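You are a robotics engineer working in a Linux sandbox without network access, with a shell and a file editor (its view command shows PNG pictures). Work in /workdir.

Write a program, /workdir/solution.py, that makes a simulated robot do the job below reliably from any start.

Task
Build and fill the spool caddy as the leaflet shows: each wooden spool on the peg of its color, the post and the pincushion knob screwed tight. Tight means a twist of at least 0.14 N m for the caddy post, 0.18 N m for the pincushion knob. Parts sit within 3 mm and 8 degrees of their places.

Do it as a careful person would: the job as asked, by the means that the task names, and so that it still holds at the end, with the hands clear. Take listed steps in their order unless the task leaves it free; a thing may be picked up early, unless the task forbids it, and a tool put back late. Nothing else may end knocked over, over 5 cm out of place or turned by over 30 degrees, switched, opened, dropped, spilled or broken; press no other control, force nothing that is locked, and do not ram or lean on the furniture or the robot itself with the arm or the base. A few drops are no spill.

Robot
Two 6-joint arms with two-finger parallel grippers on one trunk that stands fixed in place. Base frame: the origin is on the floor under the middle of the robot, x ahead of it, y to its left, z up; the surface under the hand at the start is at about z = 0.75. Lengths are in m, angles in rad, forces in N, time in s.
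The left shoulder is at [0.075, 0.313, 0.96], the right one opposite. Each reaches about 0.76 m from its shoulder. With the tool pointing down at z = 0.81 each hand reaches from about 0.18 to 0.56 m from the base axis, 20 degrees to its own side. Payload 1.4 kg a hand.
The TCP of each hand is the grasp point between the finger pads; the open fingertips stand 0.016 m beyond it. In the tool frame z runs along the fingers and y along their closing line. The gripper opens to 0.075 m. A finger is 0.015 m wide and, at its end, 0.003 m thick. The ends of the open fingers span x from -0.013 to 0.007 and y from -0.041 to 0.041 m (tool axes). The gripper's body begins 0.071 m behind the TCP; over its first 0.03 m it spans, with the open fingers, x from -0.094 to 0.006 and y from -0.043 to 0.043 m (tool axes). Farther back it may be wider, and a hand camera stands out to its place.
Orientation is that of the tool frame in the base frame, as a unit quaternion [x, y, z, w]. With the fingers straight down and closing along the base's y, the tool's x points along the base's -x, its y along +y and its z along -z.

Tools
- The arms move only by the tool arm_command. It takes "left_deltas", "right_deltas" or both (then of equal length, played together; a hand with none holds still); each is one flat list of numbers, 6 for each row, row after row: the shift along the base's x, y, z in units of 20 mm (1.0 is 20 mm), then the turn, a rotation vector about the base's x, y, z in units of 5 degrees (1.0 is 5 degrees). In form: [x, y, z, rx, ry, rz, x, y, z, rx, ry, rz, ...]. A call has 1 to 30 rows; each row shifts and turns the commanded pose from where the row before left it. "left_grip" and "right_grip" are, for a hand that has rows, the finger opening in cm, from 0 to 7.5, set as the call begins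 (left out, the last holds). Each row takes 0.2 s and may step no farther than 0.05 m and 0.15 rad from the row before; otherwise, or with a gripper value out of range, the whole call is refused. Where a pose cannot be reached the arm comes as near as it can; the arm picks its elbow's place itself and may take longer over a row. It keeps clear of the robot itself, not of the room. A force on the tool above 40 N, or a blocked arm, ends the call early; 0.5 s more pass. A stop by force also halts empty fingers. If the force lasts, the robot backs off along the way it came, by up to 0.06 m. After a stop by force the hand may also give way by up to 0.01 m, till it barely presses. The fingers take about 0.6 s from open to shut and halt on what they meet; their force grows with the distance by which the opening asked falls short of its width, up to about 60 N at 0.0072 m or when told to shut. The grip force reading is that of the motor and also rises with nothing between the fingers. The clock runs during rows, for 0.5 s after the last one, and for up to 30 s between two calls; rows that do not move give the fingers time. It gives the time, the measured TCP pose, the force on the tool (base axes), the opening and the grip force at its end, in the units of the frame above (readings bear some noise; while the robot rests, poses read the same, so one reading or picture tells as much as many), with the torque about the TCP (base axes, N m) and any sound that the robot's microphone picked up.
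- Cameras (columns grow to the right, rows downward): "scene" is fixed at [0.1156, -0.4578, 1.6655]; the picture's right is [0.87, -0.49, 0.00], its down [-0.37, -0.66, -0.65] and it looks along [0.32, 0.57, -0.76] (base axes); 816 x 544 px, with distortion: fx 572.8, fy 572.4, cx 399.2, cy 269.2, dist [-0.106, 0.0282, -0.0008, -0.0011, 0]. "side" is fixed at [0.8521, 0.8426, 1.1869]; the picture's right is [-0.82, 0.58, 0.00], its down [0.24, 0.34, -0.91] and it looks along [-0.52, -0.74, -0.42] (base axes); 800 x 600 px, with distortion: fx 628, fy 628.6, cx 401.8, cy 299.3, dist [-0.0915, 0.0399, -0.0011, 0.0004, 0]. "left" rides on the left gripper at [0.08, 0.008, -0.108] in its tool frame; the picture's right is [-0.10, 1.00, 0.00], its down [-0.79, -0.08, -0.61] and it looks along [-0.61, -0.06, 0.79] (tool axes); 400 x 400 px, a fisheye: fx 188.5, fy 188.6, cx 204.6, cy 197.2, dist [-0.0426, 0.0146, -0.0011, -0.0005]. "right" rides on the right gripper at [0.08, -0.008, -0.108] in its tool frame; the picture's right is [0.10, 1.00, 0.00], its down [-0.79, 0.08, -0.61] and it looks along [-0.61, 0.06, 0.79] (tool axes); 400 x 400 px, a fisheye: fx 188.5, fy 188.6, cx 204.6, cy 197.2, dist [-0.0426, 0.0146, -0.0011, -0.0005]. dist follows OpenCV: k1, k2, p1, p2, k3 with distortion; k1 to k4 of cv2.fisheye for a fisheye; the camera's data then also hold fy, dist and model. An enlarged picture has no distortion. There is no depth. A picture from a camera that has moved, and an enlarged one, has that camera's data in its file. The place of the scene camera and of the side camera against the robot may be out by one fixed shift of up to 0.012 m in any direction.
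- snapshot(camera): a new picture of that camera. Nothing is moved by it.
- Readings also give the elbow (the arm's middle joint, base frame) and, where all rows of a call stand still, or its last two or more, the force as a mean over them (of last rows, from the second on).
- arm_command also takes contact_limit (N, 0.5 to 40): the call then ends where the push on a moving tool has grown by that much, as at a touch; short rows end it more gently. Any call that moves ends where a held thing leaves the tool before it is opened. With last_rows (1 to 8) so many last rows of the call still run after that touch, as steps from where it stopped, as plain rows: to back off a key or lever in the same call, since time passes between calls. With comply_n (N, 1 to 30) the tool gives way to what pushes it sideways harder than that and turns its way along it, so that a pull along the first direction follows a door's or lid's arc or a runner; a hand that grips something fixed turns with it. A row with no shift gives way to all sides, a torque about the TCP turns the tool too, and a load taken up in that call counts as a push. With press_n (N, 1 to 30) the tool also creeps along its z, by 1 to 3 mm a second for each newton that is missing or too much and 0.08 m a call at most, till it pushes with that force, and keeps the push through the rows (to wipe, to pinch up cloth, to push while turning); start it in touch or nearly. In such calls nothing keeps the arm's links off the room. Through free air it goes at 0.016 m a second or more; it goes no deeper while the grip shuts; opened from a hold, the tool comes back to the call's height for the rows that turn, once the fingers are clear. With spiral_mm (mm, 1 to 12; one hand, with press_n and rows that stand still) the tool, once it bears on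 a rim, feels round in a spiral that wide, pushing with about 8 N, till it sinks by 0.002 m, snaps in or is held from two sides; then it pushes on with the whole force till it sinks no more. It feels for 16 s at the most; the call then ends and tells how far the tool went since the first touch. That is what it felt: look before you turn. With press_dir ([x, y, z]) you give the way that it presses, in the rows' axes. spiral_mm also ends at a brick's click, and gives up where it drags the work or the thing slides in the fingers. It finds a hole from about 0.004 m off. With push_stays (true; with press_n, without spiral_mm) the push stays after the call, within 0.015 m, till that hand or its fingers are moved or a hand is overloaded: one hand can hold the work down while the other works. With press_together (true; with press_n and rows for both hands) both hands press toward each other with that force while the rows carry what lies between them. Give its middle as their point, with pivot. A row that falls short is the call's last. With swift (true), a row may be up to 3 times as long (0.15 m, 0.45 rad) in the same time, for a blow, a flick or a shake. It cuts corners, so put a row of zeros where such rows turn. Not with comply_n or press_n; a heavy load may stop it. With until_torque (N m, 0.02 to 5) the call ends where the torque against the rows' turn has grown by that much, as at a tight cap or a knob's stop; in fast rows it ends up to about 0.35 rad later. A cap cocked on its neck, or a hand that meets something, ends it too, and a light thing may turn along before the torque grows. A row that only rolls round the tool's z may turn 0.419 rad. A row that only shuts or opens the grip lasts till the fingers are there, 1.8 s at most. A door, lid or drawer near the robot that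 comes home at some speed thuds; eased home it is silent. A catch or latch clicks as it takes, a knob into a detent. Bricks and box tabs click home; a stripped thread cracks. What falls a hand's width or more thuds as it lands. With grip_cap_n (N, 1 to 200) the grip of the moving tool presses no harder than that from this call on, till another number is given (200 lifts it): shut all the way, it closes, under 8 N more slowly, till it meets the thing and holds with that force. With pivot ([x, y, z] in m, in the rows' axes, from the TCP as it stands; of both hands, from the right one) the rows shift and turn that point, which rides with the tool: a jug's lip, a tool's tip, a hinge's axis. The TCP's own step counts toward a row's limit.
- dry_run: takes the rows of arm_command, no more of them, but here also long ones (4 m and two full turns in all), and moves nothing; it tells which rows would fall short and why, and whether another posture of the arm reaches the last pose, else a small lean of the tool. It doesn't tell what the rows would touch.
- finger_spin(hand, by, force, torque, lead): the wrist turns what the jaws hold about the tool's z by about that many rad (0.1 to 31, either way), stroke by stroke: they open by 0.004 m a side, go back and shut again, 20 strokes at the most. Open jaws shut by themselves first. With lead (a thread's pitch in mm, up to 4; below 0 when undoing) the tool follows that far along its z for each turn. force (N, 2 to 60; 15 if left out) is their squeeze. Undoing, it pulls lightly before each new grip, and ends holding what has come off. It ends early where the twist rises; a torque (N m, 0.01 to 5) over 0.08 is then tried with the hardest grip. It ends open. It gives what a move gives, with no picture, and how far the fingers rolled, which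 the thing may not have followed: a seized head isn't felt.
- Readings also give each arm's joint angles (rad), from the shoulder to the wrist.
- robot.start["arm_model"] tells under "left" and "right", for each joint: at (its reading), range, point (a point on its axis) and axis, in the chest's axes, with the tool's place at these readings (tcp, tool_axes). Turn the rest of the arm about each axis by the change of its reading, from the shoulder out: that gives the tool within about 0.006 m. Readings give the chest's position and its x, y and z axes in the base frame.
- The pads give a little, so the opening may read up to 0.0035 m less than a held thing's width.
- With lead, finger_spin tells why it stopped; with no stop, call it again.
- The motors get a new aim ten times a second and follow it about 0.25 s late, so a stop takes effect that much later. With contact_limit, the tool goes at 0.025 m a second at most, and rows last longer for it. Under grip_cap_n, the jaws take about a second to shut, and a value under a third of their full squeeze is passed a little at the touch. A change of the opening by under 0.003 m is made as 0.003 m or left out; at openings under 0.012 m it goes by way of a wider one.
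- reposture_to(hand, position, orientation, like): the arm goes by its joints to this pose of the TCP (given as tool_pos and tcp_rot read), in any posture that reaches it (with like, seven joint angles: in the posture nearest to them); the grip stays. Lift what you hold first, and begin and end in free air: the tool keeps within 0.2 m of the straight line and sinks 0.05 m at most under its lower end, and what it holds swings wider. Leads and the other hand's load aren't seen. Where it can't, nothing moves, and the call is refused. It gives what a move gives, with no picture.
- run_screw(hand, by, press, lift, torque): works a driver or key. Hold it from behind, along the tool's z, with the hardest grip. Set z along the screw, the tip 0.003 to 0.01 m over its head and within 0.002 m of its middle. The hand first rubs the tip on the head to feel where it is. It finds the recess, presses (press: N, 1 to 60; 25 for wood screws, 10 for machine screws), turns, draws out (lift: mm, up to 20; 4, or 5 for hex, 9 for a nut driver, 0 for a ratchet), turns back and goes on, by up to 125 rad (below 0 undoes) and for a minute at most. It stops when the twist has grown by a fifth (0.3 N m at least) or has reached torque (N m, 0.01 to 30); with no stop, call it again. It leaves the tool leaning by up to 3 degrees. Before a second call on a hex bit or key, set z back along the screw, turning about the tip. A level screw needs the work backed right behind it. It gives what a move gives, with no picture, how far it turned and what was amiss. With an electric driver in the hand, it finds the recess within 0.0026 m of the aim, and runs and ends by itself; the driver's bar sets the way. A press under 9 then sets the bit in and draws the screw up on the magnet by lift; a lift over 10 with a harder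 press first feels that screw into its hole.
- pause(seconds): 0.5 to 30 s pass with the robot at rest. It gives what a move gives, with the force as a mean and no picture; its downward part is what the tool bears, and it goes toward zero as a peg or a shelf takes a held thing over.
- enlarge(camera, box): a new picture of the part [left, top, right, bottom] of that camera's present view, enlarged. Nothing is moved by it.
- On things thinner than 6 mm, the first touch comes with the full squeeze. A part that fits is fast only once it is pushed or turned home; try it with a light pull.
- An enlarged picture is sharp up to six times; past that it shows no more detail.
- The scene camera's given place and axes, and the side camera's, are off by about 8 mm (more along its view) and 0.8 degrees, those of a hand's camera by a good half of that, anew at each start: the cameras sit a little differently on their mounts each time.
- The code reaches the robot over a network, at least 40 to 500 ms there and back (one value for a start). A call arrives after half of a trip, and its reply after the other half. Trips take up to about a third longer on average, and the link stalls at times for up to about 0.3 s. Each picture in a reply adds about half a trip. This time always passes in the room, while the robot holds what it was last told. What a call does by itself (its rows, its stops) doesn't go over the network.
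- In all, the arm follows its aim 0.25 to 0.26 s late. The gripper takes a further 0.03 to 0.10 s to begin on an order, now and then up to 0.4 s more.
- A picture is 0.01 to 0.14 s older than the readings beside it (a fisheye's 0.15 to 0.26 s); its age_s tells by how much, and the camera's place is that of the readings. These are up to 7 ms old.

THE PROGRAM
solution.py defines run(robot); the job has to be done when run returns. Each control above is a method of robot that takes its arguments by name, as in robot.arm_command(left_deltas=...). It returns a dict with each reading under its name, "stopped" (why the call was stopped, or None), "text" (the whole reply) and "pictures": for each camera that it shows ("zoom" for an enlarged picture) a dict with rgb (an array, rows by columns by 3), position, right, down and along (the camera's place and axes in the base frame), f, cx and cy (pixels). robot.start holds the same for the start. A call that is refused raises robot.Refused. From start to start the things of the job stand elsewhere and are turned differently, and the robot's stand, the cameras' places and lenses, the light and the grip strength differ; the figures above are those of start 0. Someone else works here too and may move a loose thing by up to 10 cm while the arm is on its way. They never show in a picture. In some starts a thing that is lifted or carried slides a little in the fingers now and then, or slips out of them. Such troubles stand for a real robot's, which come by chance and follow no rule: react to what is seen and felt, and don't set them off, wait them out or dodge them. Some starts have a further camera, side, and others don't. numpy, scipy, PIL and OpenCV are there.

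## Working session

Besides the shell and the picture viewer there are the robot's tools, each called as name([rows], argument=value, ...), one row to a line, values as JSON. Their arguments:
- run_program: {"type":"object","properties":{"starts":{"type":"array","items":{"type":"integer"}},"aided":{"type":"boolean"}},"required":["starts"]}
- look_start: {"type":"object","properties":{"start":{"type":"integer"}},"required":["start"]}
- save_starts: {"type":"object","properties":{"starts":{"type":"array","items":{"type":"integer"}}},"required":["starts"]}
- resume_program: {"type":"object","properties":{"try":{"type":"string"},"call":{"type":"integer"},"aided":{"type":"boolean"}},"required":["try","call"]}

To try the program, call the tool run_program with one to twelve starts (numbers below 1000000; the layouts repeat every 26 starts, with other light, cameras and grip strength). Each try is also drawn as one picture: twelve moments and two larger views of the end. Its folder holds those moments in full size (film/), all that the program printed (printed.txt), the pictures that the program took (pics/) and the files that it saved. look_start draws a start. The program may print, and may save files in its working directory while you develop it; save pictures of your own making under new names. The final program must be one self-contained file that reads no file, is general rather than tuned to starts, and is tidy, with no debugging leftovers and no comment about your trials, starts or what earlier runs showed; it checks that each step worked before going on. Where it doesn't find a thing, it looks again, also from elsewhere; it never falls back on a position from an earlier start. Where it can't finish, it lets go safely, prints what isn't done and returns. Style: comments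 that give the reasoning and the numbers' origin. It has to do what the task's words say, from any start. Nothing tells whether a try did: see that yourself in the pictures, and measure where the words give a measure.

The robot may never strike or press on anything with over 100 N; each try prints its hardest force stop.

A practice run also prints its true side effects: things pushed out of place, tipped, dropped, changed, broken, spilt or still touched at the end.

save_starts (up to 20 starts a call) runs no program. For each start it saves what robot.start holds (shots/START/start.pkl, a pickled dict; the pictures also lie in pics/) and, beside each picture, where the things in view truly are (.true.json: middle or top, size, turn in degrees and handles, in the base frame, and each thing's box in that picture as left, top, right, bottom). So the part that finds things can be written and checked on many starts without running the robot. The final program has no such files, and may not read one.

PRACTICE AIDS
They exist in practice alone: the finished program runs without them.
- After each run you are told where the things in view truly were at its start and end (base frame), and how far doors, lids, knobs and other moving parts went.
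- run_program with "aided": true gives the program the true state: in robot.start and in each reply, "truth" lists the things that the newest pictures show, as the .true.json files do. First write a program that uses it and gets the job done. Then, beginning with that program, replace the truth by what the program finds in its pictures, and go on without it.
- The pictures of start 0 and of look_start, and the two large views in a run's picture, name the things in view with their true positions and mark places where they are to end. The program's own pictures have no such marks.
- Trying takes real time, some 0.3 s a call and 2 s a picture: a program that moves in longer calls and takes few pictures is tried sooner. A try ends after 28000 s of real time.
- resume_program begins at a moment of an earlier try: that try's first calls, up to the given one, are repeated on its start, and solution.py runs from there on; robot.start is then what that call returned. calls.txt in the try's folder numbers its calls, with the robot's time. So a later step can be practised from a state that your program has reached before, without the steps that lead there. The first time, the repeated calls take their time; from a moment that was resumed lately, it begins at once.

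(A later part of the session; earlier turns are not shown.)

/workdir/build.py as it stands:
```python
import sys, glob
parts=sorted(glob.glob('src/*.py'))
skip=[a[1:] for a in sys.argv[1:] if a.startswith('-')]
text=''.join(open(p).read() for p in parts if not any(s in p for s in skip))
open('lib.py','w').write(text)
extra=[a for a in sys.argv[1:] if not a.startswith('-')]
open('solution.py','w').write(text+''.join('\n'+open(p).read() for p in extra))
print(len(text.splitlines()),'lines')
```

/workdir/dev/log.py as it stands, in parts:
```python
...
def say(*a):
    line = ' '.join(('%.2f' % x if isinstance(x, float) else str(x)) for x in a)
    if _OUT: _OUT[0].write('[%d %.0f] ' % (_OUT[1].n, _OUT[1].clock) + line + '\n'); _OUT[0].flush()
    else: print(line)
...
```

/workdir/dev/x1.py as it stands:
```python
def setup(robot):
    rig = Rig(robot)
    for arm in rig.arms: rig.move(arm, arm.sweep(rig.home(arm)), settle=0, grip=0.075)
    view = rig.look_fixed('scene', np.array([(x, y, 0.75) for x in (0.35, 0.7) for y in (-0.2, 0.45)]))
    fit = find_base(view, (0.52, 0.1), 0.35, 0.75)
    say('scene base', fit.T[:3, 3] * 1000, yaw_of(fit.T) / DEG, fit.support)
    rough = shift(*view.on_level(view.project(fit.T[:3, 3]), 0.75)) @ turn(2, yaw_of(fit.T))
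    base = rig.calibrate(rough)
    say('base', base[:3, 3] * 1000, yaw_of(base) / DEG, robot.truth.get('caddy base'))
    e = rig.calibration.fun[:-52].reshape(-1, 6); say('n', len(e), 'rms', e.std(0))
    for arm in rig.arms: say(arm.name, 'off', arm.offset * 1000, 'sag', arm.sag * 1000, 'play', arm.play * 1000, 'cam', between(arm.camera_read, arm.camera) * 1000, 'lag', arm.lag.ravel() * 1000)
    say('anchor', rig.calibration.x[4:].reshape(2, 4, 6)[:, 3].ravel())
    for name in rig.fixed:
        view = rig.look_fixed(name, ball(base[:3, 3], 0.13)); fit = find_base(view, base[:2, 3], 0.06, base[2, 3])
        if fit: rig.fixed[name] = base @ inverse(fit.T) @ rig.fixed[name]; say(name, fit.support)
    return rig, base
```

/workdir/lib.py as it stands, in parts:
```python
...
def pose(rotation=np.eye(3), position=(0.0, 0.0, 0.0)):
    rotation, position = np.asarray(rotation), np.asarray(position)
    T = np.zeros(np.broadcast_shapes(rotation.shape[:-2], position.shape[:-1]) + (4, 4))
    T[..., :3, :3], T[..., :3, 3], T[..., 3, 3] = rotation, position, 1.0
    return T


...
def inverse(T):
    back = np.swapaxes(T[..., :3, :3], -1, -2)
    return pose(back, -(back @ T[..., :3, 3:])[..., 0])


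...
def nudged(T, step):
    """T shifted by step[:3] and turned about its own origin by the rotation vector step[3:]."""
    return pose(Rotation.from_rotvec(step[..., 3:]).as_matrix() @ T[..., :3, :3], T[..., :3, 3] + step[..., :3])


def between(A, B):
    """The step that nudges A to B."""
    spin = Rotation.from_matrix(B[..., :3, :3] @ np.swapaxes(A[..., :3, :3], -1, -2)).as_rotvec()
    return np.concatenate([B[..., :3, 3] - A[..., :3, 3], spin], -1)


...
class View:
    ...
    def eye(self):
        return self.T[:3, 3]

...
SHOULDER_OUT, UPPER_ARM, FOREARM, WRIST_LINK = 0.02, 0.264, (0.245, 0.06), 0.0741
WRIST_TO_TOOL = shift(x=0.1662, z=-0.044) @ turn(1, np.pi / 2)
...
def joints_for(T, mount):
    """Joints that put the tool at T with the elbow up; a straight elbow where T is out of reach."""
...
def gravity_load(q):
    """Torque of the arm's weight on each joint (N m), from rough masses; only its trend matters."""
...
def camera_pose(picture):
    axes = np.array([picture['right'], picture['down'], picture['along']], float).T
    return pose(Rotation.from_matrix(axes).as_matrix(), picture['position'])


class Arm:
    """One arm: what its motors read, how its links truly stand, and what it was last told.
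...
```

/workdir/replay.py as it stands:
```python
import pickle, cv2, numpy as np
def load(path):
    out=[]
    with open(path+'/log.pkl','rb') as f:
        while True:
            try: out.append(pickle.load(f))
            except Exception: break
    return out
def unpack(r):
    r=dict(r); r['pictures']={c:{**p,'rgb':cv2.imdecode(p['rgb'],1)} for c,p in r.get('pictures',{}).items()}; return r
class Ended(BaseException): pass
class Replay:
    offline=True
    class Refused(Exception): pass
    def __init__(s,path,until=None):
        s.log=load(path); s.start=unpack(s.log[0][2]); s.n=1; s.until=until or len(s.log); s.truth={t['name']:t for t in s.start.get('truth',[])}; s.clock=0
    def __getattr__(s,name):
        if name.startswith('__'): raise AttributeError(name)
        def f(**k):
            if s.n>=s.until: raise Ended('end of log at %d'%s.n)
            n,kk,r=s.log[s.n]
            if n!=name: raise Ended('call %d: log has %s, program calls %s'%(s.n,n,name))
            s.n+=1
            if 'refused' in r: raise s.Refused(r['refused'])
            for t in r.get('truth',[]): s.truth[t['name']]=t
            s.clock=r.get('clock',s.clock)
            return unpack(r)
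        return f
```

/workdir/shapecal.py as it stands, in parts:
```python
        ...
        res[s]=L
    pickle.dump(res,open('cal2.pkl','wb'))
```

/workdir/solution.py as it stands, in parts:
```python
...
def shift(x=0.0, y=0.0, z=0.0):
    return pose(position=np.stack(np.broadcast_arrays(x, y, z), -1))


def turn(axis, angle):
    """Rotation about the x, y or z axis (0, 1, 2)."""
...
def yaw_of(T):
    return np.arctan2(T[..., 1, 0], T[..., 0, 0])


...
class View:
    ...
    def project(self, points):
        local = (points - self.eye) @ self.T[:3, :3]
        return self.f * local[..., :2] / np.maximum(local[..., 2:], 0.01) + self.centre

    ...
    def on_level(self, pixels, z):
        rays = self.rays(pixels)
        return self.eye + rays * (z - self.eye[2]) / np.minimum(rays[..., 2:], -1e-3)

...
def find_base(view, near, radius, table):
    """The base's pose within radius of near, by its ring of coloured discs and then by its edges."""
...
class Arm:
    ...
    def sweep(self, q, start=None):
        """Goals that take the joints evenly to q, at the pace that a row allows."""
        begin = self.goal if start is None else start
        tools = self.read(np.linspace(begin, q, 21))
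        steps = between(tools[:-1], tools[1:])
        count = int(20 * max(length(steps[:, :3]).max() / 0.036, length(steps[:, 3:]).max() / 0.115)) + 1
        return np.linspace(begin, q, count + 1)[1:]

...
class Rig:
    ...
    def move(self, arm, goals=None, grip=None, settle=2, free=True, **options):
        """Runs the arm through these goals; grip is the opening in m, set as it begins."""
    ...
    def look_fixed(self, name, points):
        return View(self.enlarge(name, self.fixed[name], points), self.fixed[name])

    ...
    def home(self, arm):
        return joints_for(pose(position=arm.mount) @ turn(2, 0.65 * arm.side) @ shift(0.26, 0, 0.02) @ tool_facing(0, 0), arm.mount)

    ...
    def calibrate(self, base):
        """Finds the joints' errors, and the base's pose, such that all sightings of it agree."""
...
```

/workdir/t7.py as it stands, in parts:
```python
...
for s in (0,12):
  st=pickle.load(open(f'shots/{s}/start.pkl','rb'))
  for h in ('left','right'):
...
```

run_program(starts=[0,4], aided=true)

```text
start 0: the program crashed; ended at 66 s after 47 calls; force stops 0; side effects: none; picture: runs/008_start0/film.png
truly, at the start (base frame, m): caddy base middle [0.523, 0.092, 0.775], turned -101.0 degrees; green wooden spool middle [0.516, 0.353, 0.779], turned -168.0 degrees; white wooden spool middle [0.47, 0.315, 0.779], turned 180.0 degrees; red wooden spool middle [0.697, 0.357, 0.77], turned 95.0 degrees; purple wooden spool middle [0.486, 0.437, 0.764], turned 4.0 degrees; yellow wooden spool middle [0.525, 0.298, 0.779], turned -5.0 degrees; blue wooden spool middle [0.638, 0.457, 0.77], turned -156.0 degrees; orange wooden spool middle [0.379, 0.264, 0.77], turned -92.0 degrees; upper caddy tier middle [0.498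, -0.105, 0.769], turned -90.0 degrees; pink-wound steel bobbin middle [0.454, -0.234, 0.765], turned -163.0 degrees; pink-wound steel bobbin middle [0.506, -0.221, 0.765], turned -90.0 degrees; pink-wound steel bobbin middle [0.433, -0.338, 0.756], turned 144.0 degrees; brass thimble middle [0.548, -0.241, 0.77], turned 180.0 degrees; caddy post middle [0.612, 0.27, 0.772], turned -32.0 degrees; pincushion knob middle [0.601, -0.133, 0.781], turned 55.0 degrees; spool board middle [0.53, 0.315, 0.754], turned -90.0 degrees
truly, at the end (base frame, m): caddy base middle [0.523, 0.092, 0.775], turned -101.0 degrees; green wooden spool middle [0.516, 0.353, 0.779], turned -168.0 degrees; white wooden spool middle [0.47, 0.315, 0.779], turned 180.0 degrees; red wooden spool middle [0.697, 0.357, 0.77], turned 95.0 degrees; purple wooden spool middle [0.486, 0.437, 0.764], turned 4.0 degrees; yellow wooden spool middle [0.525, 0.298, 0.779], turned -5.0 degrees; blue wooden spool middle [0.638, 0.457, 0.77], turned -156.0 degrees; orange wooden spool middle [0.379, 0.264, 0.77], turned -92.0 degrees; upper caddy tier middle [0.498, -0.105, 0.769], turned -90.0 degrees; pink-wound steel bobbin middle [0.454, -0.234, 0.765], turned -163.0 degrees; pink-wound steel bobbin middle [0.506, -0.221, 0.765], turned -90.0 degrees; pink-wound steel bobbin middle [0.433, -0.338, 0.756], turned 144.0 degrees; brass thimble middle [0.548, -0.241, 0.77], turned 180.0 degrees; caddy post middle [0.612, 0.27, 0.772], turned -32.0 degrees; pincushion knob middle [0.601, -0.133, 0.781], turned 55.0 degrees; spool board middle [0.53, 0.315, 0.754], turned -90.0 degrees
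scene base [515.95  94.4  755.43] -100.77 0.89
Traceback (most recent call last):
  File "solution.py", line 752, in run
    if hasattr(robot, 'offline'): return main(robot)
                                         ~~~~^^^^^^^
  File "solution.py", line 784, in run
    rig, base = setup(robot)
                ~~~~~^^^^^^^
  File "solution.py", line 773, in setup
    say('base', base[:3, 3] * 1000, yaw_of(base) / DEG, robot.truth.get('caddy base'))
                                                        ^^^^^^^^^^^^^^^
AttributeError: 'function' object has no attribute 'get'

start 4: the program crashed; ended at 69 s after 47 calls; force stops 0; side effects: none; picture: runs/008_start4/film.png
truly, at the start (base frame, m): caddy base middle [0.521, 0.018, 0.775], turned -92.0 degrees; green wooden spool middle [0.46, 0.307, 0.779], turned -169.0 degrees; white wooden spool middle [0.472, 0.248, 0.779], turned -169.0 degrees; red wooden spool middle [0.609, 0.278, 0.779], turned 176.0 degrees; purple wooden spool middle [0.519, 0.318, 0.779], turned -169.0 degrees; yellow wooden spool middle [0.531, 0.26, 0.779], turned -169.0 degrees; blue wooden spool middle [0.681, 0.319, 0.77], turned 92.0 degrees; orange wooden spool middle [0.525, 0.471, 0.77], turned 166.0 degrees; upper caddy tier middle [0.498, -0.155, 0.769], turned -90.0 degrees; pink-wound steel bobbin middle [0.442, -0.285, 0.765], turned -82.0 degrees; pink-wound steel bobbin middle [0.51, -0.297, 0.765], turned 20.0 degrees; pink-wound steel bobbin middle [0.3, -0.035, 0.756], turned -26.0 degrees; brass thimble middle [0.588, -0.299, 0.77], turned 146.0 degrees; caddy post middle [0.331, 0.377, 0.764], turned 156.0 degrees; pincushion knob middle [0.768, -0.232, 0.772], turned 23.0 degrees;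 spool board middle [0.531, 0.26, 0.754], turned -79.0 degrees
truly, at the end (base frame, m): caddy base middle [0.521, 0.018, 0.775], turned -92.0 degrees; green wooden spool middle [0.46, 0.307, 0.779], turned -169.0 degrees; white wooden spool middle [0.472, 0.248, 0.779], turned -169.0 degrees; red wooden spool middle [0.609, 0.278, 0.779], turned 176.0 degrees; purple wooden spool middle [0.519, 0.318, 0.779], turned -169.0 degrees; yellow wooden spool middle [0.531, 0.26, 0.779], turned -169.0 degrees; blue wooden spool middle [0.681, 0.319, 0.77], turned 92.0 degrees; orange wooden spool middle [0.525, 0.471, 0.77], turned 166.0 degrees; upper caddy tier middle [0.498, -0.155, 0.769], turned -90.0 degrees; pink-wound steel bobbin middle [0.442, -0.285, 0.765], turned -82.0 degrees; pink-wound steel bobbin middle [0.51, -0.297, 0.765], turned 20.0 degrees; pink-wound steel bobbin middle [0.3, -0.035, 0.756], turned -26.0 degrees; brass thimble middle [0.588, -0.299, 0.77], turned 146.0 degrees; caddy post middle [0.331, 0.377, 0.764], turned 156.0 degrees; pincushion knob middle [0.768, -0.232, 0.772], turned 23.0 degrees; spool board middle [0.531, 0.26, 0.754], turned -79.0 degrees
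scene base [524.37  12.99 751.63] -91.13 0.89
Traceback (most recent call last):
  File "solution.py", line 752, in run
    if hasattr(robot, 'offline'): return main(robot)
                                         ~~~~^^^^^^^
  File "solution.py", line 784, in run
    rig, base = setup(robot)
                ~~~~~^^^^^^^
  File "solution.py", line 773, in setup
    say('base', base[:3, 3] * 1000, yaw_of(base) / DEG, robot.truth.get('caddy base'))
                                                        ^^^^^^^^^^^^^^^
AttributeError: 'function' object has no attribute 'get'
```

```bash
cd /workdir && sed -i "s/if hasattr(robot, 'offline'): return main(robot)/if type(robot).__name__ == 'Replay': return main(robot)/" dev/log.py && python3 build.py dev/log.py dev/x1.py dev/x2.py
```

```text
725 lines
```

run_program(starts=[0,4], aided=true)

```text
start 0: the program ran to its end; ended at 155 s after 125 calls; force stops 0; side effects: none; picture: runs/009_start0/film.png
truly, at the start (base frame, m): caddy base middle [0.523, 0.092, 0.775], turned -101.0 degrees; green wooden spool middle [0.516, 0.353, 0.779], turned -168.0 degrees; white wooden spool middle [0.47, 0.315, 0.779], turned 180.0 degrees; red wooden spool middle [0.697, 0.357, 0.77], turned 95.0 degrees; purple wooden spool middle [0.486, 0.437, 0.764], turned 4.0 degrees; yellow wooden spool middle [0.525, 0.298, 0.779], turned -5.0 degrees; blue wooden spool middle [0.638, 0.457, 0.77], turned -156.0 degrees; orange wooden spool middle [0.379, 0.264, 0.77], turned -92.0 degrees; upper caddy tier middle [0.498, -0.105, 0.769], turned -90.0 degrees; pink-wound steel bobbin middle [0.454, -0.234, 0.765], turned -163.0 degrees; pink-wound steel bobbin middle [0.506, -0.221, 0.765], turned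 -90.0 degrees; pink-wound steel bobbin middle [0.433, -0.338, 0.756], turned 144.0 degrees; brass thimble middle [0.548, -0.241, 0.77], turned 180.0 degrees; caddy post middle [0.612, 0.27, 0.772], turned -32.0 degrees; pincushion knob middle [0.601, -0.133, 0.781], turned 55.0 degrees; spool board middle [0.53, 0.315, 0.754], turned -90.0 degrees
truly, at the end (base frame, m): caddy base middle [0.523, 0.091, 0.775], turned -101.0 degrees; green wooden spool middle [0.516, 0.353, 0.779], turned -168.0 degrees; white wooden spool middle [0.47, 0.315, 0.779], turned 180.0 degrees; red wooden spool middle [0.697, 0.357, 0.77], turned 95.0 degrees; purple wooden spool middle [0.486, 0.437, 0.764], turned 4.0 degrees; yellow wooden spool middle [0.525, 0.298, 0.779], turned -5.0 degrees; blue wooden spool middle [0.638, 0.457, 0.77], turned -156.0 degrees; orange wooden spool middle [0.379, 0.264, 0.77], turned -92.0 degrees; upper caddy tier middle [0.498, -0.105, 0.769], turned -90.0 degrees; pink-wound steel bobbin middle [0.454, -0.234, 0.765], turned -163.0 degrees; pink-wound steel bobbin middle [0.506, -0.221, 0.765], turned -90.0 degrees; pink-wound steel bobbin middle [0.433, -0.338, 0.756], turned 144.0 degrees; brass thimble middle [0.548, -0.241, 0.77], turned 180.0 degrees; caddy post middle [0.612, 0.27, 0.772], turned -32.0 degrees; pincushion knob middle [0.601, -0.133, 0.781], turned 55.0 degrees; spool board middle [0.53, 0.315, 0.754], turned -90.0 degrees

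start 4: the program ran to its end; ended at 164 s after 125 calls; force stops 0; side effects: none; picture: runs/009_start4/film.png
truly, at the start (base frame, m): caddy base middle [0.521, 0.018, 0.775], turned -92.0 degrees; green wooden spool middle [0.46, 0.307, 0.779], turned -169.0 degrees; white wooden spool middle [0.472, 0.248, 0.779], turned -169.0 degrees; red wooden spool middle [0.609, 0.278, 0.779], turned 176.0 degrees; purple wooden spool middle [0.519, 0.318, 0.779], turned -169.0 degrees; yellow wooden spool middle [0.531, 0.26, 0.779], turned -169.0 degrees; blue wooden spool middle [0.681, 0.319, 0.77], turned 92.0 degrees; orange wooden spool middle [0.525, 0.471, 0.77], turned 166.0 degrees; upper caddy tier middle [0.498, -0.155, 0.769], turned -90.0 degrees; pink-wound steel bobbin middle [0.442, -0.285, 0.765], turned -82.0 degrees; pink-wound steel bobbin middle [0.51, -0.297, 0.765], turned 20.0 degrees; pink-wound steel bobbin middle [0.3, -0.035, 0.756], turned -26.0 degrees; brass thimble middle [0.588, -0.299, 0.77], turned 146.0 degrees; caddy post middle [0.331, 0.377, 0.764], turned 156.0 degrees; pincushion knob middle [0.768, -0.232, 0.772], turned 23.0 degrees; spool board middle [0.531, 0.26, 0.754], turned -79.0 degrees
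truly, at the end (base frame, m): caddy base middle [0.521, 0.018, 0.775], turned -92.0 degrees; green wooden spool middle [0.46, 0.307, 0.779], turned -169.0 degrees; white wooden spool middle [0.472, 0.248, 0.779], turned -169.0 degrees; red wooden spool middle [0.609, 0.278, 0.779], turned 176.0 degrees; purple wooden spool middle [0.519, 0.318, 0.779], turned -169.0 degrees; yellow wooden spool middle [0.531, 0.26, 0.779], turned -169.0 degrees; blue wooden spool middle [0.681, 0.319, 0.77], turned 92.0 degrees; orange wooden spool middle [0.525, 0.471, 0.77], turned 166.0 degrees; upper caddy tier middle [0.498, -0.155, 0.769], turned -90.0 degrees; pink-wound steel bobbin middle [0.442, -0.285, 0.765], turned -82.0 degrees; pink-wound steel bobbin middle [0.51, -0.297, 0.765], turned 20.0 degrees; pink-wound steel bobbin middle [0.3, -0.035, 0.756], turned -26.0 degrees; brass thimble middle [0.588, -0.299, 0.77], turned 146.0 degrees; caddy post middle [0.331, 0.377, 0.764], turned 156.0 degrees; pincushion knob middle [0.768, -0.232, 0.772], turned 23.0 degrees; spool board middle [0.531, 0.26, 0.754], turned -79.0 degrees
```

```bash
cd /workdir; cat runs/009_start0/say.txt | cut -c1-260; head -9 runs/009_start4/say.txt | cut -c1-300
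```

```text
[4 4] scene base [515.95  94.4  755.44] -100.77 0.88
[48 66] base [512.98 105.58 751.48] -99.37 {'name': 'caddy base', 'centre': [0.523, 0.092, 0.775], 'size': [0.176, 0.176, 0.05], 'yaw': -101.0, 'tilt': 0, 'foot_top_z': [0.75, 0.8]}
[48 66] n 18 rms [1.77 0.92 0.93 1.8  1.5  0.8 ]
[48 66] left off [ 27.     3.07  -2.71  71.33  26.3  -34.72] sag [-0.    0.44  0.89  6.91 -4.07  0.04] play [ 2.52  1.86  1.09 -0.21  0.72  0.65] cam [-4.18 -4.09  7.54  5.44 -2.76 -1.72] lag [ -4.58 -14.49 -18.28 -15.76 -15.66 -10.6    2.71  21.7   10.86   8.
[48 66] right off [  28.9    -1.09  -10.     -7.38   16.77 -105.86] sag [ 0.    0.68  0.76  8.11  1.3  -0.03] play [3.16 0.46 0.46 0.52 3.18 0.84] cam [ 3.9   4.   -1.18  1.14  9.88  3.13] lag [ -1.5  -16.68 -22.77 -20.94 -15.72 -12.37   5.15  24.05  15.03  16
[48 66] anchor [ 0.09  0.14  0.86 -0.46 -0.08  0.04  1.3  -0.98  0.36 -1.56 -1.23  0.34]
[49 66] scene 0.91
[50 66] side 0.92
[51 72] q [-0.45  0.63 -0.03  0.38  0.08 -0.16] 0.95
[53 74] lead 0.000 speed 0.040 read-goal [ 0.77 -3.73  1.83] seen-goal [ 1.19 -4.39  2.76] q [-6.37 -2.34 -2.83  1.45 -3.65  0.73] way [ 1  1  1 -1 -1  1] sup 0.93
[55 76] lead 0.000 speed 0.040 read-goal [ 0.3  -0.44  0.42] seen-goal [ 0.81 -1.34  1.47] q [-2.74 -2.52  4.04 -5.9   6.02 -1.92] way [-1  1  1 -1  1 -1] sup 0.94
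[57 77] lead 0.000 speed 0.040 read-goal [ 0.17  0.18 -0.62] seen-goal [ 0.78 -1.68  0.25] q [-1.   -0.64  4.84 -7.18  5.49 -5.47] way [-1  1  1 -1  1 -1] sup 0.93
[59 79] lead 0.000 speed 0.040 read-goal [-0.89 -0.02 -5.38] seen-goal [-0.59 -1.53 -5.16] q [-1.63 12.46 -1.4  -0.04  6.12 -5.93] way [-1  1  1 -1  1 -1] sup 0.93
[61 81] lead 0.000 speed 0.040 read-goal [ 0.14 -0.72 -3.37] seen-goal [ 0.87 -1.73 -2.74] q [-3.82  7.97  0.06 -4.63  7.48 -1.8 ] way [ 1  1  1 -1  1  1] sup 0.93
[63 83] lead 0.000 speed 0.040 read-goal [ 0.24  0.97 -0.98] seen-goal [ 0.82  0.44 -0.29] q [ 0.17  2.68 -0.29 -2.1   5.39 -0.19] way [-1  1  1 -1  1 -1] sup 0.93
[65 84] lead 0.000 speed 0.040 read-goal [-1.33  0.64 -5.91] seen-goal [-0.91  0.12 -5.6 ] q [ -0.12   7.07  11.97 -14.32   5.49  -5.82] way [-1  1  1 -1  1 -1] sup 0.93
[67 86] lead 0.008 speed 0.040 read-goal [-1.22  0.71 -0.78] seen-goal [-0.96  0.96  0.06] q [ 2.57  0.18  1.16  3.65 -2.43 -4.06] way [-1  1  1 -1 -1 -1] sup 0.93
[69 89] lead 0.008 speed 0.040 read-goal [ 0.83 -0.84  1.91] seen-goal [ 1.51 -0.8   3.03] q [ 0.42 -5.18  2.86 -5.28 -5.63 -2.29] way [-1  1  1 -1 -1 -1] sup 0.94
[71 91] lead 0.008 speed 0.040 read-goal [1.81 2.12 1.44] seen-goal [2.13 2.67 2.55] q [ 5.08 -0.09 -3.94 -2.39 -0.74 -5.16] way [-1  1  1 -1 -1 -1] sup 0.93
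[73 93] lead 0.008 speed 0.040 read-goal [1.66 1.85 1.78] seen-goal [2.14 2.35 2.86] q [ 4.5  -4.05  2.66 -9.14 -1.04 -3.78] way [-1  1  1 -1 -1 -1] sup 0.94
[75 96] lead 0.008 speed 0.040 read-goal [ 1.71 -0.15  2.01] seen-goal [2.15 0.04 2.96] q [ 0.57 -2.39 -1.95 -3.74 -1.5  -3.55] way [-1  1  1 -1 -1 -1] sup 0.93
[77 98] lead 0.008 speed 0.040 read-goal [0.54 1.28 0.93] seen-goal [1.13 1.93 2.22] q [ 2.74 -2.87  2.4  -4.39  0.87 -4.56] way [-1  1  1 -1 -1 -1] sup 0.93
[79 100] lead 0.008 speed 0.040 read-goal [1.3  1.02 1.92] seen-goal [1.85 1.49 2.88] q [ 1.83 -3.91  1.11 -5.36  2.94 -7.97] way [-1  1  1 -1 -1 -1] sup 0.93
[81 103] lead 0.008 speed 0.015 read-goal [1.67 0.65 2.34] seen-goal [2.27 0.95 3.38] q [ 3.13 -5.5   2.92 -8.8  -3.78 -5.45] way [-1  1  1 -1 -1 -1] sup 0.94
[83 105] lead 0.008 speed 0.015 read-goal [ 1.33 -0.21  2.26] seen-goal [1.85 0.18 3.85] q [ 1.02 -5.26  2.21 -6.52 -3.04 -4.18] way [-1  1  1 -1 -1 -1] sup 0.93
[85 108] lead 0.008 speed 0.015 read-goal [ 1.3  -0.51  2.08] seen-goal [ 1.93 -0.49  3.01] q [ 0.72 -3.2  -1.42 -2.24 -3.95 -4.19] way [-1  1  1 -1 -1 -1] sup 0.92
[87 111] lead 0.008 speed 0.015 read-goal [1.03 0.63 0.83] seen-goal [1.6  1.45 2.86] q [ 2.64 -2.31  2.39 -6.77 -2.86 -4.29] way [-1  1  1 -1 -1 -1] sup 0.94
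[89 114] lead 0.008 speed 0.015 read-goal [0.86 1.28 1.63] seen-goal [1.54 1.79 3.58] q [ 5.41 -3.05 -0.39 -1.95 -8.25  0.04] way [-1  1  1 -1 -1 -1] sup 0.94
[91 116] lead 0.008 speed 0.015 read-goal [1.24 0.34 2.31] seen-goal [1.69 0.51 3.48] q [ 1.64 -2.46 -4.09  1.38 -1.38 -5.27] way [-1  1  1 -1 -1 -1] sup 0.93
[93 119] lead 0.008 speed 0.015 read-goal [1.46 1.67 3.19] seen-goal [1.79 2.14 4.09] q [ 4.95 -4.45 -3.87  0.85 -4.47 -0.04] way [-1  1  1 -1 -1 -1] sup 0.93
[95 121] direct read-goal [ 1.09 -2.13  1.45] seen-goal [ 1.19 -2.35  2.17] q [-1.68 -1.98 -1.39 -1.93 -6.72 -3.87] way [ 1  1  1 -1 -1  1] sup 0.93
[97 122] direct read-goal [1.16 0.33 0.34] seen-goal [ 2.08 -0.45  1.24] q [ 1.39  2.92 -6.08  2.12 -0.33 -6.35] way [-1 -1  1 -1  1 -1] sup 0.92
[99 123] direct read-goal [-2.04  1.26  0.03] seen-goal [-0.62  0.84  1.18] q [ 1.74 -7.72 12.93 -5.45  3.48 -5.13] way [-1  1 -1  1  1 -1] sup 0.92
[101 125] direct read-goal [-1.08  1.23 -0.02] seen-goal [-0.1   0.46  1.27] q [ 0.92 -4.31  7.68 -4.16  4.74 -0.69] way [ 1 -1  1 -1  1  1] sup 0.92
[103 126] direct read-goal [1.67 1.48 0.1 ] seen-goal [2.56 0.85 1.3 ] q [ 1.56  5.36 -8.94  2.43  4.48 -0.02] way [ 1 -1  1 -1  1  1] sup 0.92
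[105 127] direct read-goal [-0.09 -0.95  1.18] seen-goal [ 0.59 -1.35  1.42] q [-1.24 -3.77  2.   -0.83 -2.15  0.48] way [ 1  1 -1  1 -1  1] sup 0.92
[107 129] direct read-goal [1.27 0.86 0.7 ] seen-goal [ 2.25 -0.1   1.89] q [  1.09   4.15 -10.1    6.49   2.77  -2.6 ] way [-1 -1  1 -1  1 -1] sup 0.93
[109 130] direct read-goal [-1.88  1.81  0.36] seen-goal [-0.44  1.14  1.62] q [ 3.42 -6.74  9.42 -1.88  0.67 -0.58] way [-1  1 -1  1  1 -1] sup 0.93
[111 131] direct read-goal [ 0.17  2.1  -1.22] seen-goal [ 0.9   1.29 -0.48] q [ 3.15  2.53  1.02 -3.54  3.31 -0.08] way [-1 -1  1 -1  1 -1] sup 0.93
[113 133] direct read-goal [-2.19  1.69 -1.59] seen-goal [-0.56  1.14 -0.34] q [ 2.39 -5.05 14.99 -9.12  3.1  -1.12] way [-1  1 -1  1  1 -1] sup 0.92
[116 140] the left arm was stopped: stopped in row 11 (left hand): the force on the tool changed by as much as was asked; the commanded pose now lies on the row's line, as far along as the tool got
[116 140] after stop z 788.29 read [493.1  95.2 798.2] F [-0.8 -0.4  0.5]
[117 140] every row is in reach
[118 141] still [493.1  95.2 798.3] F [-0.3 -0.1  1.1]
[119 143] back up: err [-0.56  0.66 -2.68  2.9   4.21  2.55]
[120 143] reposture err [-0.48  0.87 -2.24  5.21  5.65  2.86] clock: 143.4
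left_tool_pos: [0.4926, 0.0993, 0.8312]
left_tcp_rot: [0.222, 0.928, -0.069, 0.29]
left_force: [-0.3, 0.4, -4.7]
left_moment: [-0.01, -0.
[121 148] the left arm was stopped: stopped in row 12 (left hand): the force on the tool changed by as much as was asked; the commanded pose now lies on the row's line, as far along as the tool got
[121 148] after stop z 788.04 read [497.1  95.8 798.2] F [-1.2 -0.3  0.4]
[122 148] every row is in reach
[123 149] still [497.1  95.8 798.3] F [-1.  -0.3  0.1]
[124 150] back up: err [-0.8   0.83 -2.94  3.84  5.81  4.28]
[125 151] reposture err [-0.91  0.93 -2.7   3.91  8.26  6.52] clock: 151.2
left_tool_pos: [0.4921, 0.0992, 0.8307]
left_tcp_rot: [0.221, 0.929, -0.07, 0.289]
left_force: [-0.8, 0.4, -4.4]
left_moment: [-0.02, -0.
[126 155] real time 223.37
[4 4] scene base [524.36  12.99 751.63] -91.13 0.89
[48 70] base [519.78  21.03 748.58] -91.31 {'name': 'caddy base', 'centre': [0.521, 0.018, 0.775], 'size': [0.176, 0.176, 0.05], 'yaw': -92.0, 'tilt': 0, 'foot_top_z': [0.75, 0.8]}
[48 70] n 18 rms [0.86 1.47 1.81 1.62 1.57 1.23]
[48 70] left off [  7.97  -2.97   2.05   5.53   6.05 -37.24] sag [-0.    0.65  0.75  5.46  1.58  0.12] play [3.04 0.03 0.65 1.05 1.77 1.16] cam [  2.23  -1.13   4.12   4.68 -11.88   1.73] lag [ -2.94 -17.69 -23.85 -12.6  -13.    -9.92  -0.36  20.56  15.01  11.26  13.7   11.08]
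[48 70] right off [-11.62  -3.55   2.62  -6.04  41.73   8.12] sag [-0.    0.66  1.14  4.02 -1.4   0.13] play [ 2.45 -0.15  0.73  0.02  2.04  1.47] cam [ 3.22  4.29 -2.    0.18  3.41 -4.76] lag [ -0.42 -18.83 -16.55 -16.44 -15.32 -11.47   6.07  19.71  10.9   16.16  19.91  12.17]
[48 70] anchor [-0.35 -0.58  0.6   0.33  1.01  0.19 -0.78 -0.48  0.69 -1.11 -0.75  0.09]
[49 70] scene 0.89
[50 70] side 0.91
[51 76] q [-0.57  0.81 -0.34  0.56  0.1  -0.15] 0.64
```

```bash
cd /workdir && python3 t4.py | grep -A1 -E "mode 2" | grep off; cat > t8.py <<'E'
from solution import *
from replay import *
import pickle,sys
out={}
for run in ('009_start0','009_start4'):
    r=Replay('runs/'+run); rig=Rig(r); S=[]
    wb=rig.watch_base
    def w(arm,base):
        s=wb(arm,base); S.append((s,arm.camera)); return s
    rig.watch_base=w
    for arm in rig.arms: rig.move(arm, arm.sweep(rig.home(arm)), settle=0, grip=0.075)
    view = rig.look_fixed('scene', np.array([(x, y, 0.75) for x in (0.35, 0.7) for y in (-0.2, 0.45)]))
    fit = find_base(view, (0.52, 0.1), 0.35, 0.75)
    rough = shift(*view.on_level(view.project(fit.T[:3, 3]), 0.75)) @ turn(2, yaw_of(fit.T))
    base=rig.calibrate(rough); t=r.truth['caddy base']
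    out[run]=(S,rough,t,r.start); print(rough[:3,3]*1000,base[:3,3]*1000,t['centre'])
pickle.dump(out,open('cal3.pkl','wb'))
E
python3 t8.py
```

```text
    off [  8. -25.  10.  70.  27.  45.] cam [-5.1 -4.5  5.3] [ 2. -3. -1.] base [19.4  1.3 -5.1] g [  0.    2.    0.6   2.5 -12.8  -0.1] bl [-3.7 -3.4 -1.3 -2.  -1.5 -1. ]
    off [ -2. -14. -16. -11. -15. -98.] cam [ 3.4  2.5 -0.7] [ 9.  6. -1.] base [-0.3  1.7 -1.7] g [-0.   0.9  4.2  7.  13.6 -0.3] bl [-2.3 -1.3  0.4 -0.  -2.4 -0.3]
    off [ 13. -27.  24.   2.  11.  45.] cam [-0.2 -2.1  1.2] [-4. -2. -2.] base [ 7.2  5.  -4.3] g [ 0.   1.8 -1.2  3.5 -4.8 -0.1] bl [-3.3 -2.2 -0.4 -0.4 -0.9 -2.1]
    off [-21. -11.   6.  -7. -38.   9.] cam [ 1.1  4.8 -1.4] [ 2.  3. -0.] base [-1.4  1.3 -0.6] g [ 0.   0.7  1.6  8.4 12.   0.2] bl [-2.4 -1.1 -1.1 -0.2 -2.1  0.7]
    off [ -4. -21.   5. -16.  -1. -17.] cam [-2.2 -5.8  2.2] [-9. -5.  0.] base [-2.7 -1.2 -3.1] g [ 0.   1.3 -0.1  5.4 -2.  -0.1] bl [-3.2 -0.8 -0.  -0.5 -1.5 -1.1]
    off [ -8. -11. -10.  55. -26.  38.] cam [-6.1 -1.5 13.5] [-3.  1.  4.] base [13.1 -4.4 -3.7] g [-0.   0.8  3.  10.  16.5  0.2] bl [-2.3 -1.5  0.3  0.1 -1.8 -0. ]
[518.34  97.7  750.  ] [512.98 105.58 751.48] [0.523, 0.092, 0.775]
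[523.07  12.84 750.  ] [519.78  21.03 748.58] [0.521, 0.018, 0.775]
```

```bash
cd /workdir && cat > t9.py <<'E'
from lib import *
import pickle,sys
np.set_printoptions(precision=1,suppress=True,linewidth=200)
res=pickle.load(open('cal2.pkl','rb')); sets=[]
for s in res:
    st=pickle.load(open(f'shots/{s}/start.pkl','rb'))
    for h in ('left','right'):
        arm=Arm(h,st); D=[]
        for x in res[s]:
            if x['cam']!=h: continue
            C=camera_pose(x['pic']); q=joints_for(C@inverse(arm.camera_read),arm.mount)
            sg=np.sign(x['qc'][-1]-x['qc'][0])*([-1,1,1,1,1,-1] if h=='left' else [1,1,1,1,-1,1])
            D.append((q,sg,inverse(C)@pose(x['R'],x['p'])))
        sets.append((s,arm,pose(res[s][0]['R0'],res[s][0]['p0']),*map(np.array,zip(*D))))
pickle.dump(sets,open('cal4.pkl','wb'))
def chain(q,mount,E):
    q=np.moveaxis(q,-1,0)
    steps=(turn(2,q[0]),shift(x=SHOULDER_OUT)@turn(1,q[1]),shift(z=UPPER_ARM)@turn(1,q[2]),shift(x=FOREARM[0],z=FOREARM[1])@turn(1,q[3]),shift(x=WRIST_LINK)@turn(2,q[4]),turn(0,q[5]))
    T=pose(position=mount)
    for i,s in enumerate(steps): T=T@nudged(np.eye(4),E[i])@s
    return T@WRIST_TO_TOOL
blocks=dict(off=[0.05]*6,sag=[0.01]*6,play=[0.005]*6,cam=[0.005]*3+[0.01]*3,B=[0.0005]*3+[1e-5,1e-5,0.006],
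  gain=[0.03]*6,gside=[0.02]*6,shift=[0.01]*3,tilt=[0.02]*2,len=[0.005]*15,twist=[0.01]*10,scale=[0.01],quad=[0.02]*6)
for extra in ([],['shift'],['tilt'],['gain'],['gside'],['len'],['twist'],['scale'],['gain','gside'],['gain','gside','quad'],['len','twist','gside']):
    names=['off','sag','play','cam','B']+extra; size=np.concatenate([blocks[n] for n in names]); cuts=np.cumsum([len(blocks[n]) for n in names])[:-1]
    line=[];det=[]
    for s,arm,B,q,way,seen in sets:
        g=gravity_load(q); qm=q-q.mean(0)
        def f(x):
            P={n:np.zeros(len(b)) for n,b in blocks.items()}; P.update(zip(names,np.split(x*size,cuts)))
            E=np.zeros((6,6)); E[0,:3]=P['shift']; E[0,3:5]=P['tilt']; E[1:,:3]=P['len'].reshape(5,3); tw=P['twist'].reshape(5,2); E[1:4,3]=tw[:3,0]; E[1:4,5]=tw[:3,1]; E[4,3:5]=tw[3]; E[5,4:]=tw[4]
            S=seen.copy(); S[:,:3,3]*=1+P['scale']
            T=chain(q+P['off']+P['sag']*g-P['play']*way+P['gain']*qm+P['quad']*qm**2+P['gside']*np.tanh(g/[1,.3,.3,.1,.05,.03]),arm.mount,E)@nudged(arm.camera_read,P['cam'])@S
            return np.r_[(between(T,nudged(B,P['B']))/np.repeat([0.0005,0.003],3)).ravel(),x]
        r=least_squares(f,np.zeros(len(size)),loss='soft_l1'); line.append(r.cost); det.append(dict(zip(names,np.split(r.x*size*1000,cuts))))
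    print(extra,np.array(line))
    if extra in (['gain','gside'],['scale']):
        for d in det: print('   ',{k:v for k,v in d.items() if k in ['off','sag']+extra})
E
python3 t9.py | sed 's/array//g'
```

```text
[] [140.2  93.  124.4 107.4  58.5 119.9]
['shift'] [101.7  92.  115.  107.   52.4 103.5]
['tilt'] [73.6 33.3 27.9 35.8 35.  52.1]
['gain'] [135.   84.7 110.3 103.7  55.6 109. ]
['gside'] [129.3  86.9 120.2 103.1  51.4 111.7]
['len'] [122.6  68.2  99.9  71.8  40.   96.9]
['twist'] [125.8  68.4 102.8  90.2  50.2  94.6]
['scale'] [132.   91.5 116.7 107.3  58.4 113.9]
    {'off': ([ -0.9,  -3.2,  -1.7,  67.5,  27.1, -45.3]), 'sag': ([ -0. ,   1.1,   1. ,   4. , -15.5,  -0.1]), 'scale': ([9.8])}
    {'off': ([  0.3, -10.9, -14.7, -12. ,  15. , -98.7]), 'sag': ([-0. ,  0.7,  4.3,  6.2, 15.2,  0.3]), 'scale': ([3.])}
    {'off': ([  1.9, -12.4,  21.6,  -1.9,  11. , -44.8]), 'sag': ([ 0. ,  1.1, -1.6,  3.2, -5.4,  0. ]), 'scale': ([7.9])}
    {'off': ([-17.9, -11.7,   6. ,  -7.1,  38.5,   8.8]), 'sag': ([ 0. ,  0.7,  2. ,  7.6, 12.5,  0.3]), 'scale': ([0.7])}
    {'off': ([  0.5, -20.9,   9.5, -21. ,  -1.2,  17.7]), 'sag': ([ 0. ,  1.3,  0.4,  5.7,  0.8, -0.1]), 'scale': ([0.9])}
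    {'off': ([-22.8,   3.6, -19.5,  50.8,  25.7,  38.5]), 'sag': ([ 0. ,  0.3,  4.1,  7.7, 14.5,  0.1]), 'scale': ([6.8])}
['gain', 'gside'] [123.4  79.6 107.9  99.   49.6 102. ]
    {'off': ([ -1.1,  -4.3,   5.5,  57.6,  27.8, -44.9]), 'sag': ([-0. ,  1.8,  0. ,  4.5, -6.6, -0.1]), 'gain': ([-7.3, -7.4,  4.3, 10.9,  2.4, -1. ]), 'gside': ([  0. ,  -0.7,   0.9,   4.2,   0. , -10.3])}
    {'off': ([ -0. , -21.4,  -2. ,  -9.5,  15.6, -98.8]), 'sag': ([ 0. ,  2.4,  1. ,  3.5, -2.1,  0.1]), 'gain': ([ -4.3, -15.4,  -2.6,  -4.4,  -8.4,   2.2]), 'gside': ([-0. , -3.2, -0.3,  2.8,  0.9, 23. ])}
    {'off': ([  2.2,  37.4, -12.1,  -8.3,  12.2, -45.1]), 'sag': ([ 0. , -4.2,  5.1, -0.7,  5.3,  0.1]), 'gain': ([-7.5, 36.8, -0.3,  3.8,  5.5, -0.2]), 'gside': ([ 0. ,  4.9, -1.9,  1.6,  0.6,  9.3])}
    {'off': ([-17.9, -31.2,  15.7,  -5.5,  38.7,   9.3]), 'sag': ([-0. ,  3.4, -1. ,  5. ,  3.5,  0.1]), 'gain': ([ -2.7, -23.9,  -1.6,  -2.8,  -4.5,  -0.4]), 'gside': ([-0. , -4.3,  2.4,  2. ,  1.1, 25.9])}
    {'off': ([  0.2, -28.3,  29.9, -27.9,  -1.2,  17.8]), 'sag': ([-0. ,  2.6, -3.3,  9. , -5.3, -0. ]), 'gain': ([ -0.1, -10.4,   1.9,   7.7,  -1.8,   0.3]), 'gside': ([ 0. , -4. ,  4.2,  2.7,  0.2, -6. ])}
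    {'off': ([-26.3,  -1.1, -19.6,  51.5,  26.5,  37.9]), 'sag': ([-0. ,  2.2,  1.3, 11.6, -2.3,  0.1]), 'gain': ([-10. , -15.7,   3.5,   5.5,  -4. ,  -0.1]), 'gside': ([ 0. , -0.2, -2.9,  2.5,  2.5, 21.8])}
['gain', 'gside', 'quad'] [120.8  77.5 102.2  94.5  48.  100.2]
['len', 'twist', 'gside'] [96.2 47.2 71.8 53.5 29.6 72. ]
```

```bash
cd /workdir && sed -i "s/^for extra in .*/for extra in (['tilt'],['tilt','shift'],['tilt','gain'],['tilt','gside'],['tilt','len'],['tilt','twist'],['tilt','scale'],['tilt','shift','len','twist']):/; s/if extra in (\['gain','gside'\],\['scale'\]):/if extra in (['tilt'],['tilt','shift']):/; s/\['off','sag'\]+extra/['off','sag','play']+extra/" t9.py && python3 t9.py | sed 's/array//g; s/  */ /g'
```

```text
['tilt'] [73.6 33.3 27.9 35.8 35. 52.1]
 {'off': ([ -1.5, 30.8, -21.4, 67.9, 21.5, -45.8]), 'sag': ([-0. , 0.4, 3.6, 5.4, 8.6, -0.2]), 'play': ([3.5, 2.3, 1. , 1.7, 1.6, 0.8]), 'tilt': ([ -0.9, -27.7])}
 {'off': ([ -0.1, 7.2, -10.7, -13.7, 22.8, -96.2]), 'sag': ([-0. , 0.6, 2.9, 4.4, 10.4, 0. ]), 'play': ([2.7, 1.3, 0.1, 0.4, 2.4, 1.1]), 'tilt': ([ -2. , -17.6])}
 {'off': ([ 3.1, 19.2, -2.1, -0.4, 0.8, -44.8]), 'sag': ([ 0. , 0.5, 1.7, 5.4, 12.6, -0. ]), 'play': ([3.1, 0.8, 0.2, 0.6, 1.4, 1.2]), 'tilt': ([ -0.8, -28.1])}
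 {'off': ([-18. , -1.1, 3.6, -6. , 47.1, 12.6]), 'sag': ([-0. , 0.8, 1.4, 6.2, 8.7, 0. ]), 'play': ([2.8, 1.5, 0.9, 0.7, 2.3, 0.7]), 'tilt': ([ -7.9, -15. ])}
 {'off': ([ 1.4, -0.3, -1.6, -19.9, -4. , 17. ]), 'sag': ([ 0. , 0.9, 1.3, 6.2, 9.7, -0.1]), 'play': ([2.9, 0.5, 0.1, 0.4, 1.6, 0.7]), 'tilt': ([ -0.3, -14.5])}
 {'off': ([-25.2, 36.9, -21.1, 50.3, 35. , 41. ]), 'sag': ([ 0. , -0. , 2.7, 7.9, 18.3, -0.2]), 'play': ([2.6, 1.3, 0.1, 0.4, 1.9, 1.5]), 'tilt': ([ 2.9, -25.6])}
['tilt', 'shift'] [43.6 31.4 25.8 30.8 26.7 40.1]
 {'off': ([ -8.2, 12.4, -8.9, 73.9, 21.8, -46. ]), 'sag': ([-0. , 1. , 2. , 4.9, 3.3, -0.2]), 'play': ([3.3, 2.3, 0.9, 1.7, 1.7, 0.7]), 'tilt': ([ 0.3, -24.4]), 'shift': ([16.8, 1.8, -4.4])}
 {'off': ([ -3.3, 4.2, -10.1, -10.3, 22.9, -96.4]), 'sag': ([0. , 0.7, 2.5, 3.7, 7.3, 0. ]), 'play': ([2.7, 1.2, 0. , 0.5, 2.4, 1.3]), 'tilt': ([ -2.2, -18. ]), 'shift': ([-1.4, 1.5, -2.7])}
 {'off': ([ -9.6, 14.6, -0.2, 2.5, 0.8, -45. ]), 'sag': ([-0. , 0.6, 1.3, 5.2, 10.2, 0. ]), 'play': ([3.1, 0.8, 0.1, 0.6, 1.5, 1.2]), 'tilt': ([ -0.7, -27.3]), 'shift': ([ 4.1, 5.6, -2. ])}
 {'off': ([-20.4, -0.7, 0.1, -1.1, 47.5, 12.7]), 'sag': ([-0. , 0.8, 1.1, 5.9, 5.3, -0. ]), 'play': ([2.8, 1.3, 0.6, 0.7, 2.3, 0.9]), 'tilt': ([ -7.4, -16.4]), 'shift': ([-2.2, 0.6, -3.2])}
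 {'off': ([ 3.4, 2.2, -8.4, -14.6, -4.2, 17. ]), 'sag': ([ 0. , 0.8, 1.3, 6. , 7.7, -0.1]), 'play': ([ 3. , 0.4, -0.1, 0.5, 1.6, 0.8]), 'tilt': ([ -0.5, -15.3]), 'shift': ([-4.5, -0.5, -2.2])}
 {'off': ([-10.5, 9.3, -6.8, 56.2, 35.1, 41.1]), 'sag': ([-0. , 0.7, 1.6, 6.1, 11.1, -0.2]), 'play': ([2.6, 1.3, 0. , 0.4, 1.9, 1.5]), 'tilt': ([ -1.5, -20.5]), 'shift': ([11.4, -4.1, -5. ])}
['tilt', 'gain'] [71.3 30.9 26.3 32.8 31.1 46.9]
['tilt', 'gside'] [61.1 29.5 20.4 27.4 27.8 47.3]
['tilt', 'len'] [65.4 28.9 24. 30.2 29.9 49.7]
['tilt', 'twist'] [68.4 29.5 23.4 34.3 32.9 48.3]
['tilt', 'scale'] [70.9 33. 27.8 35.2 35. 50.3]
['tilt', 'shift', 'len', 'twist'] [35.6 27.2 20.3 28.2 23.9 34.1]
```

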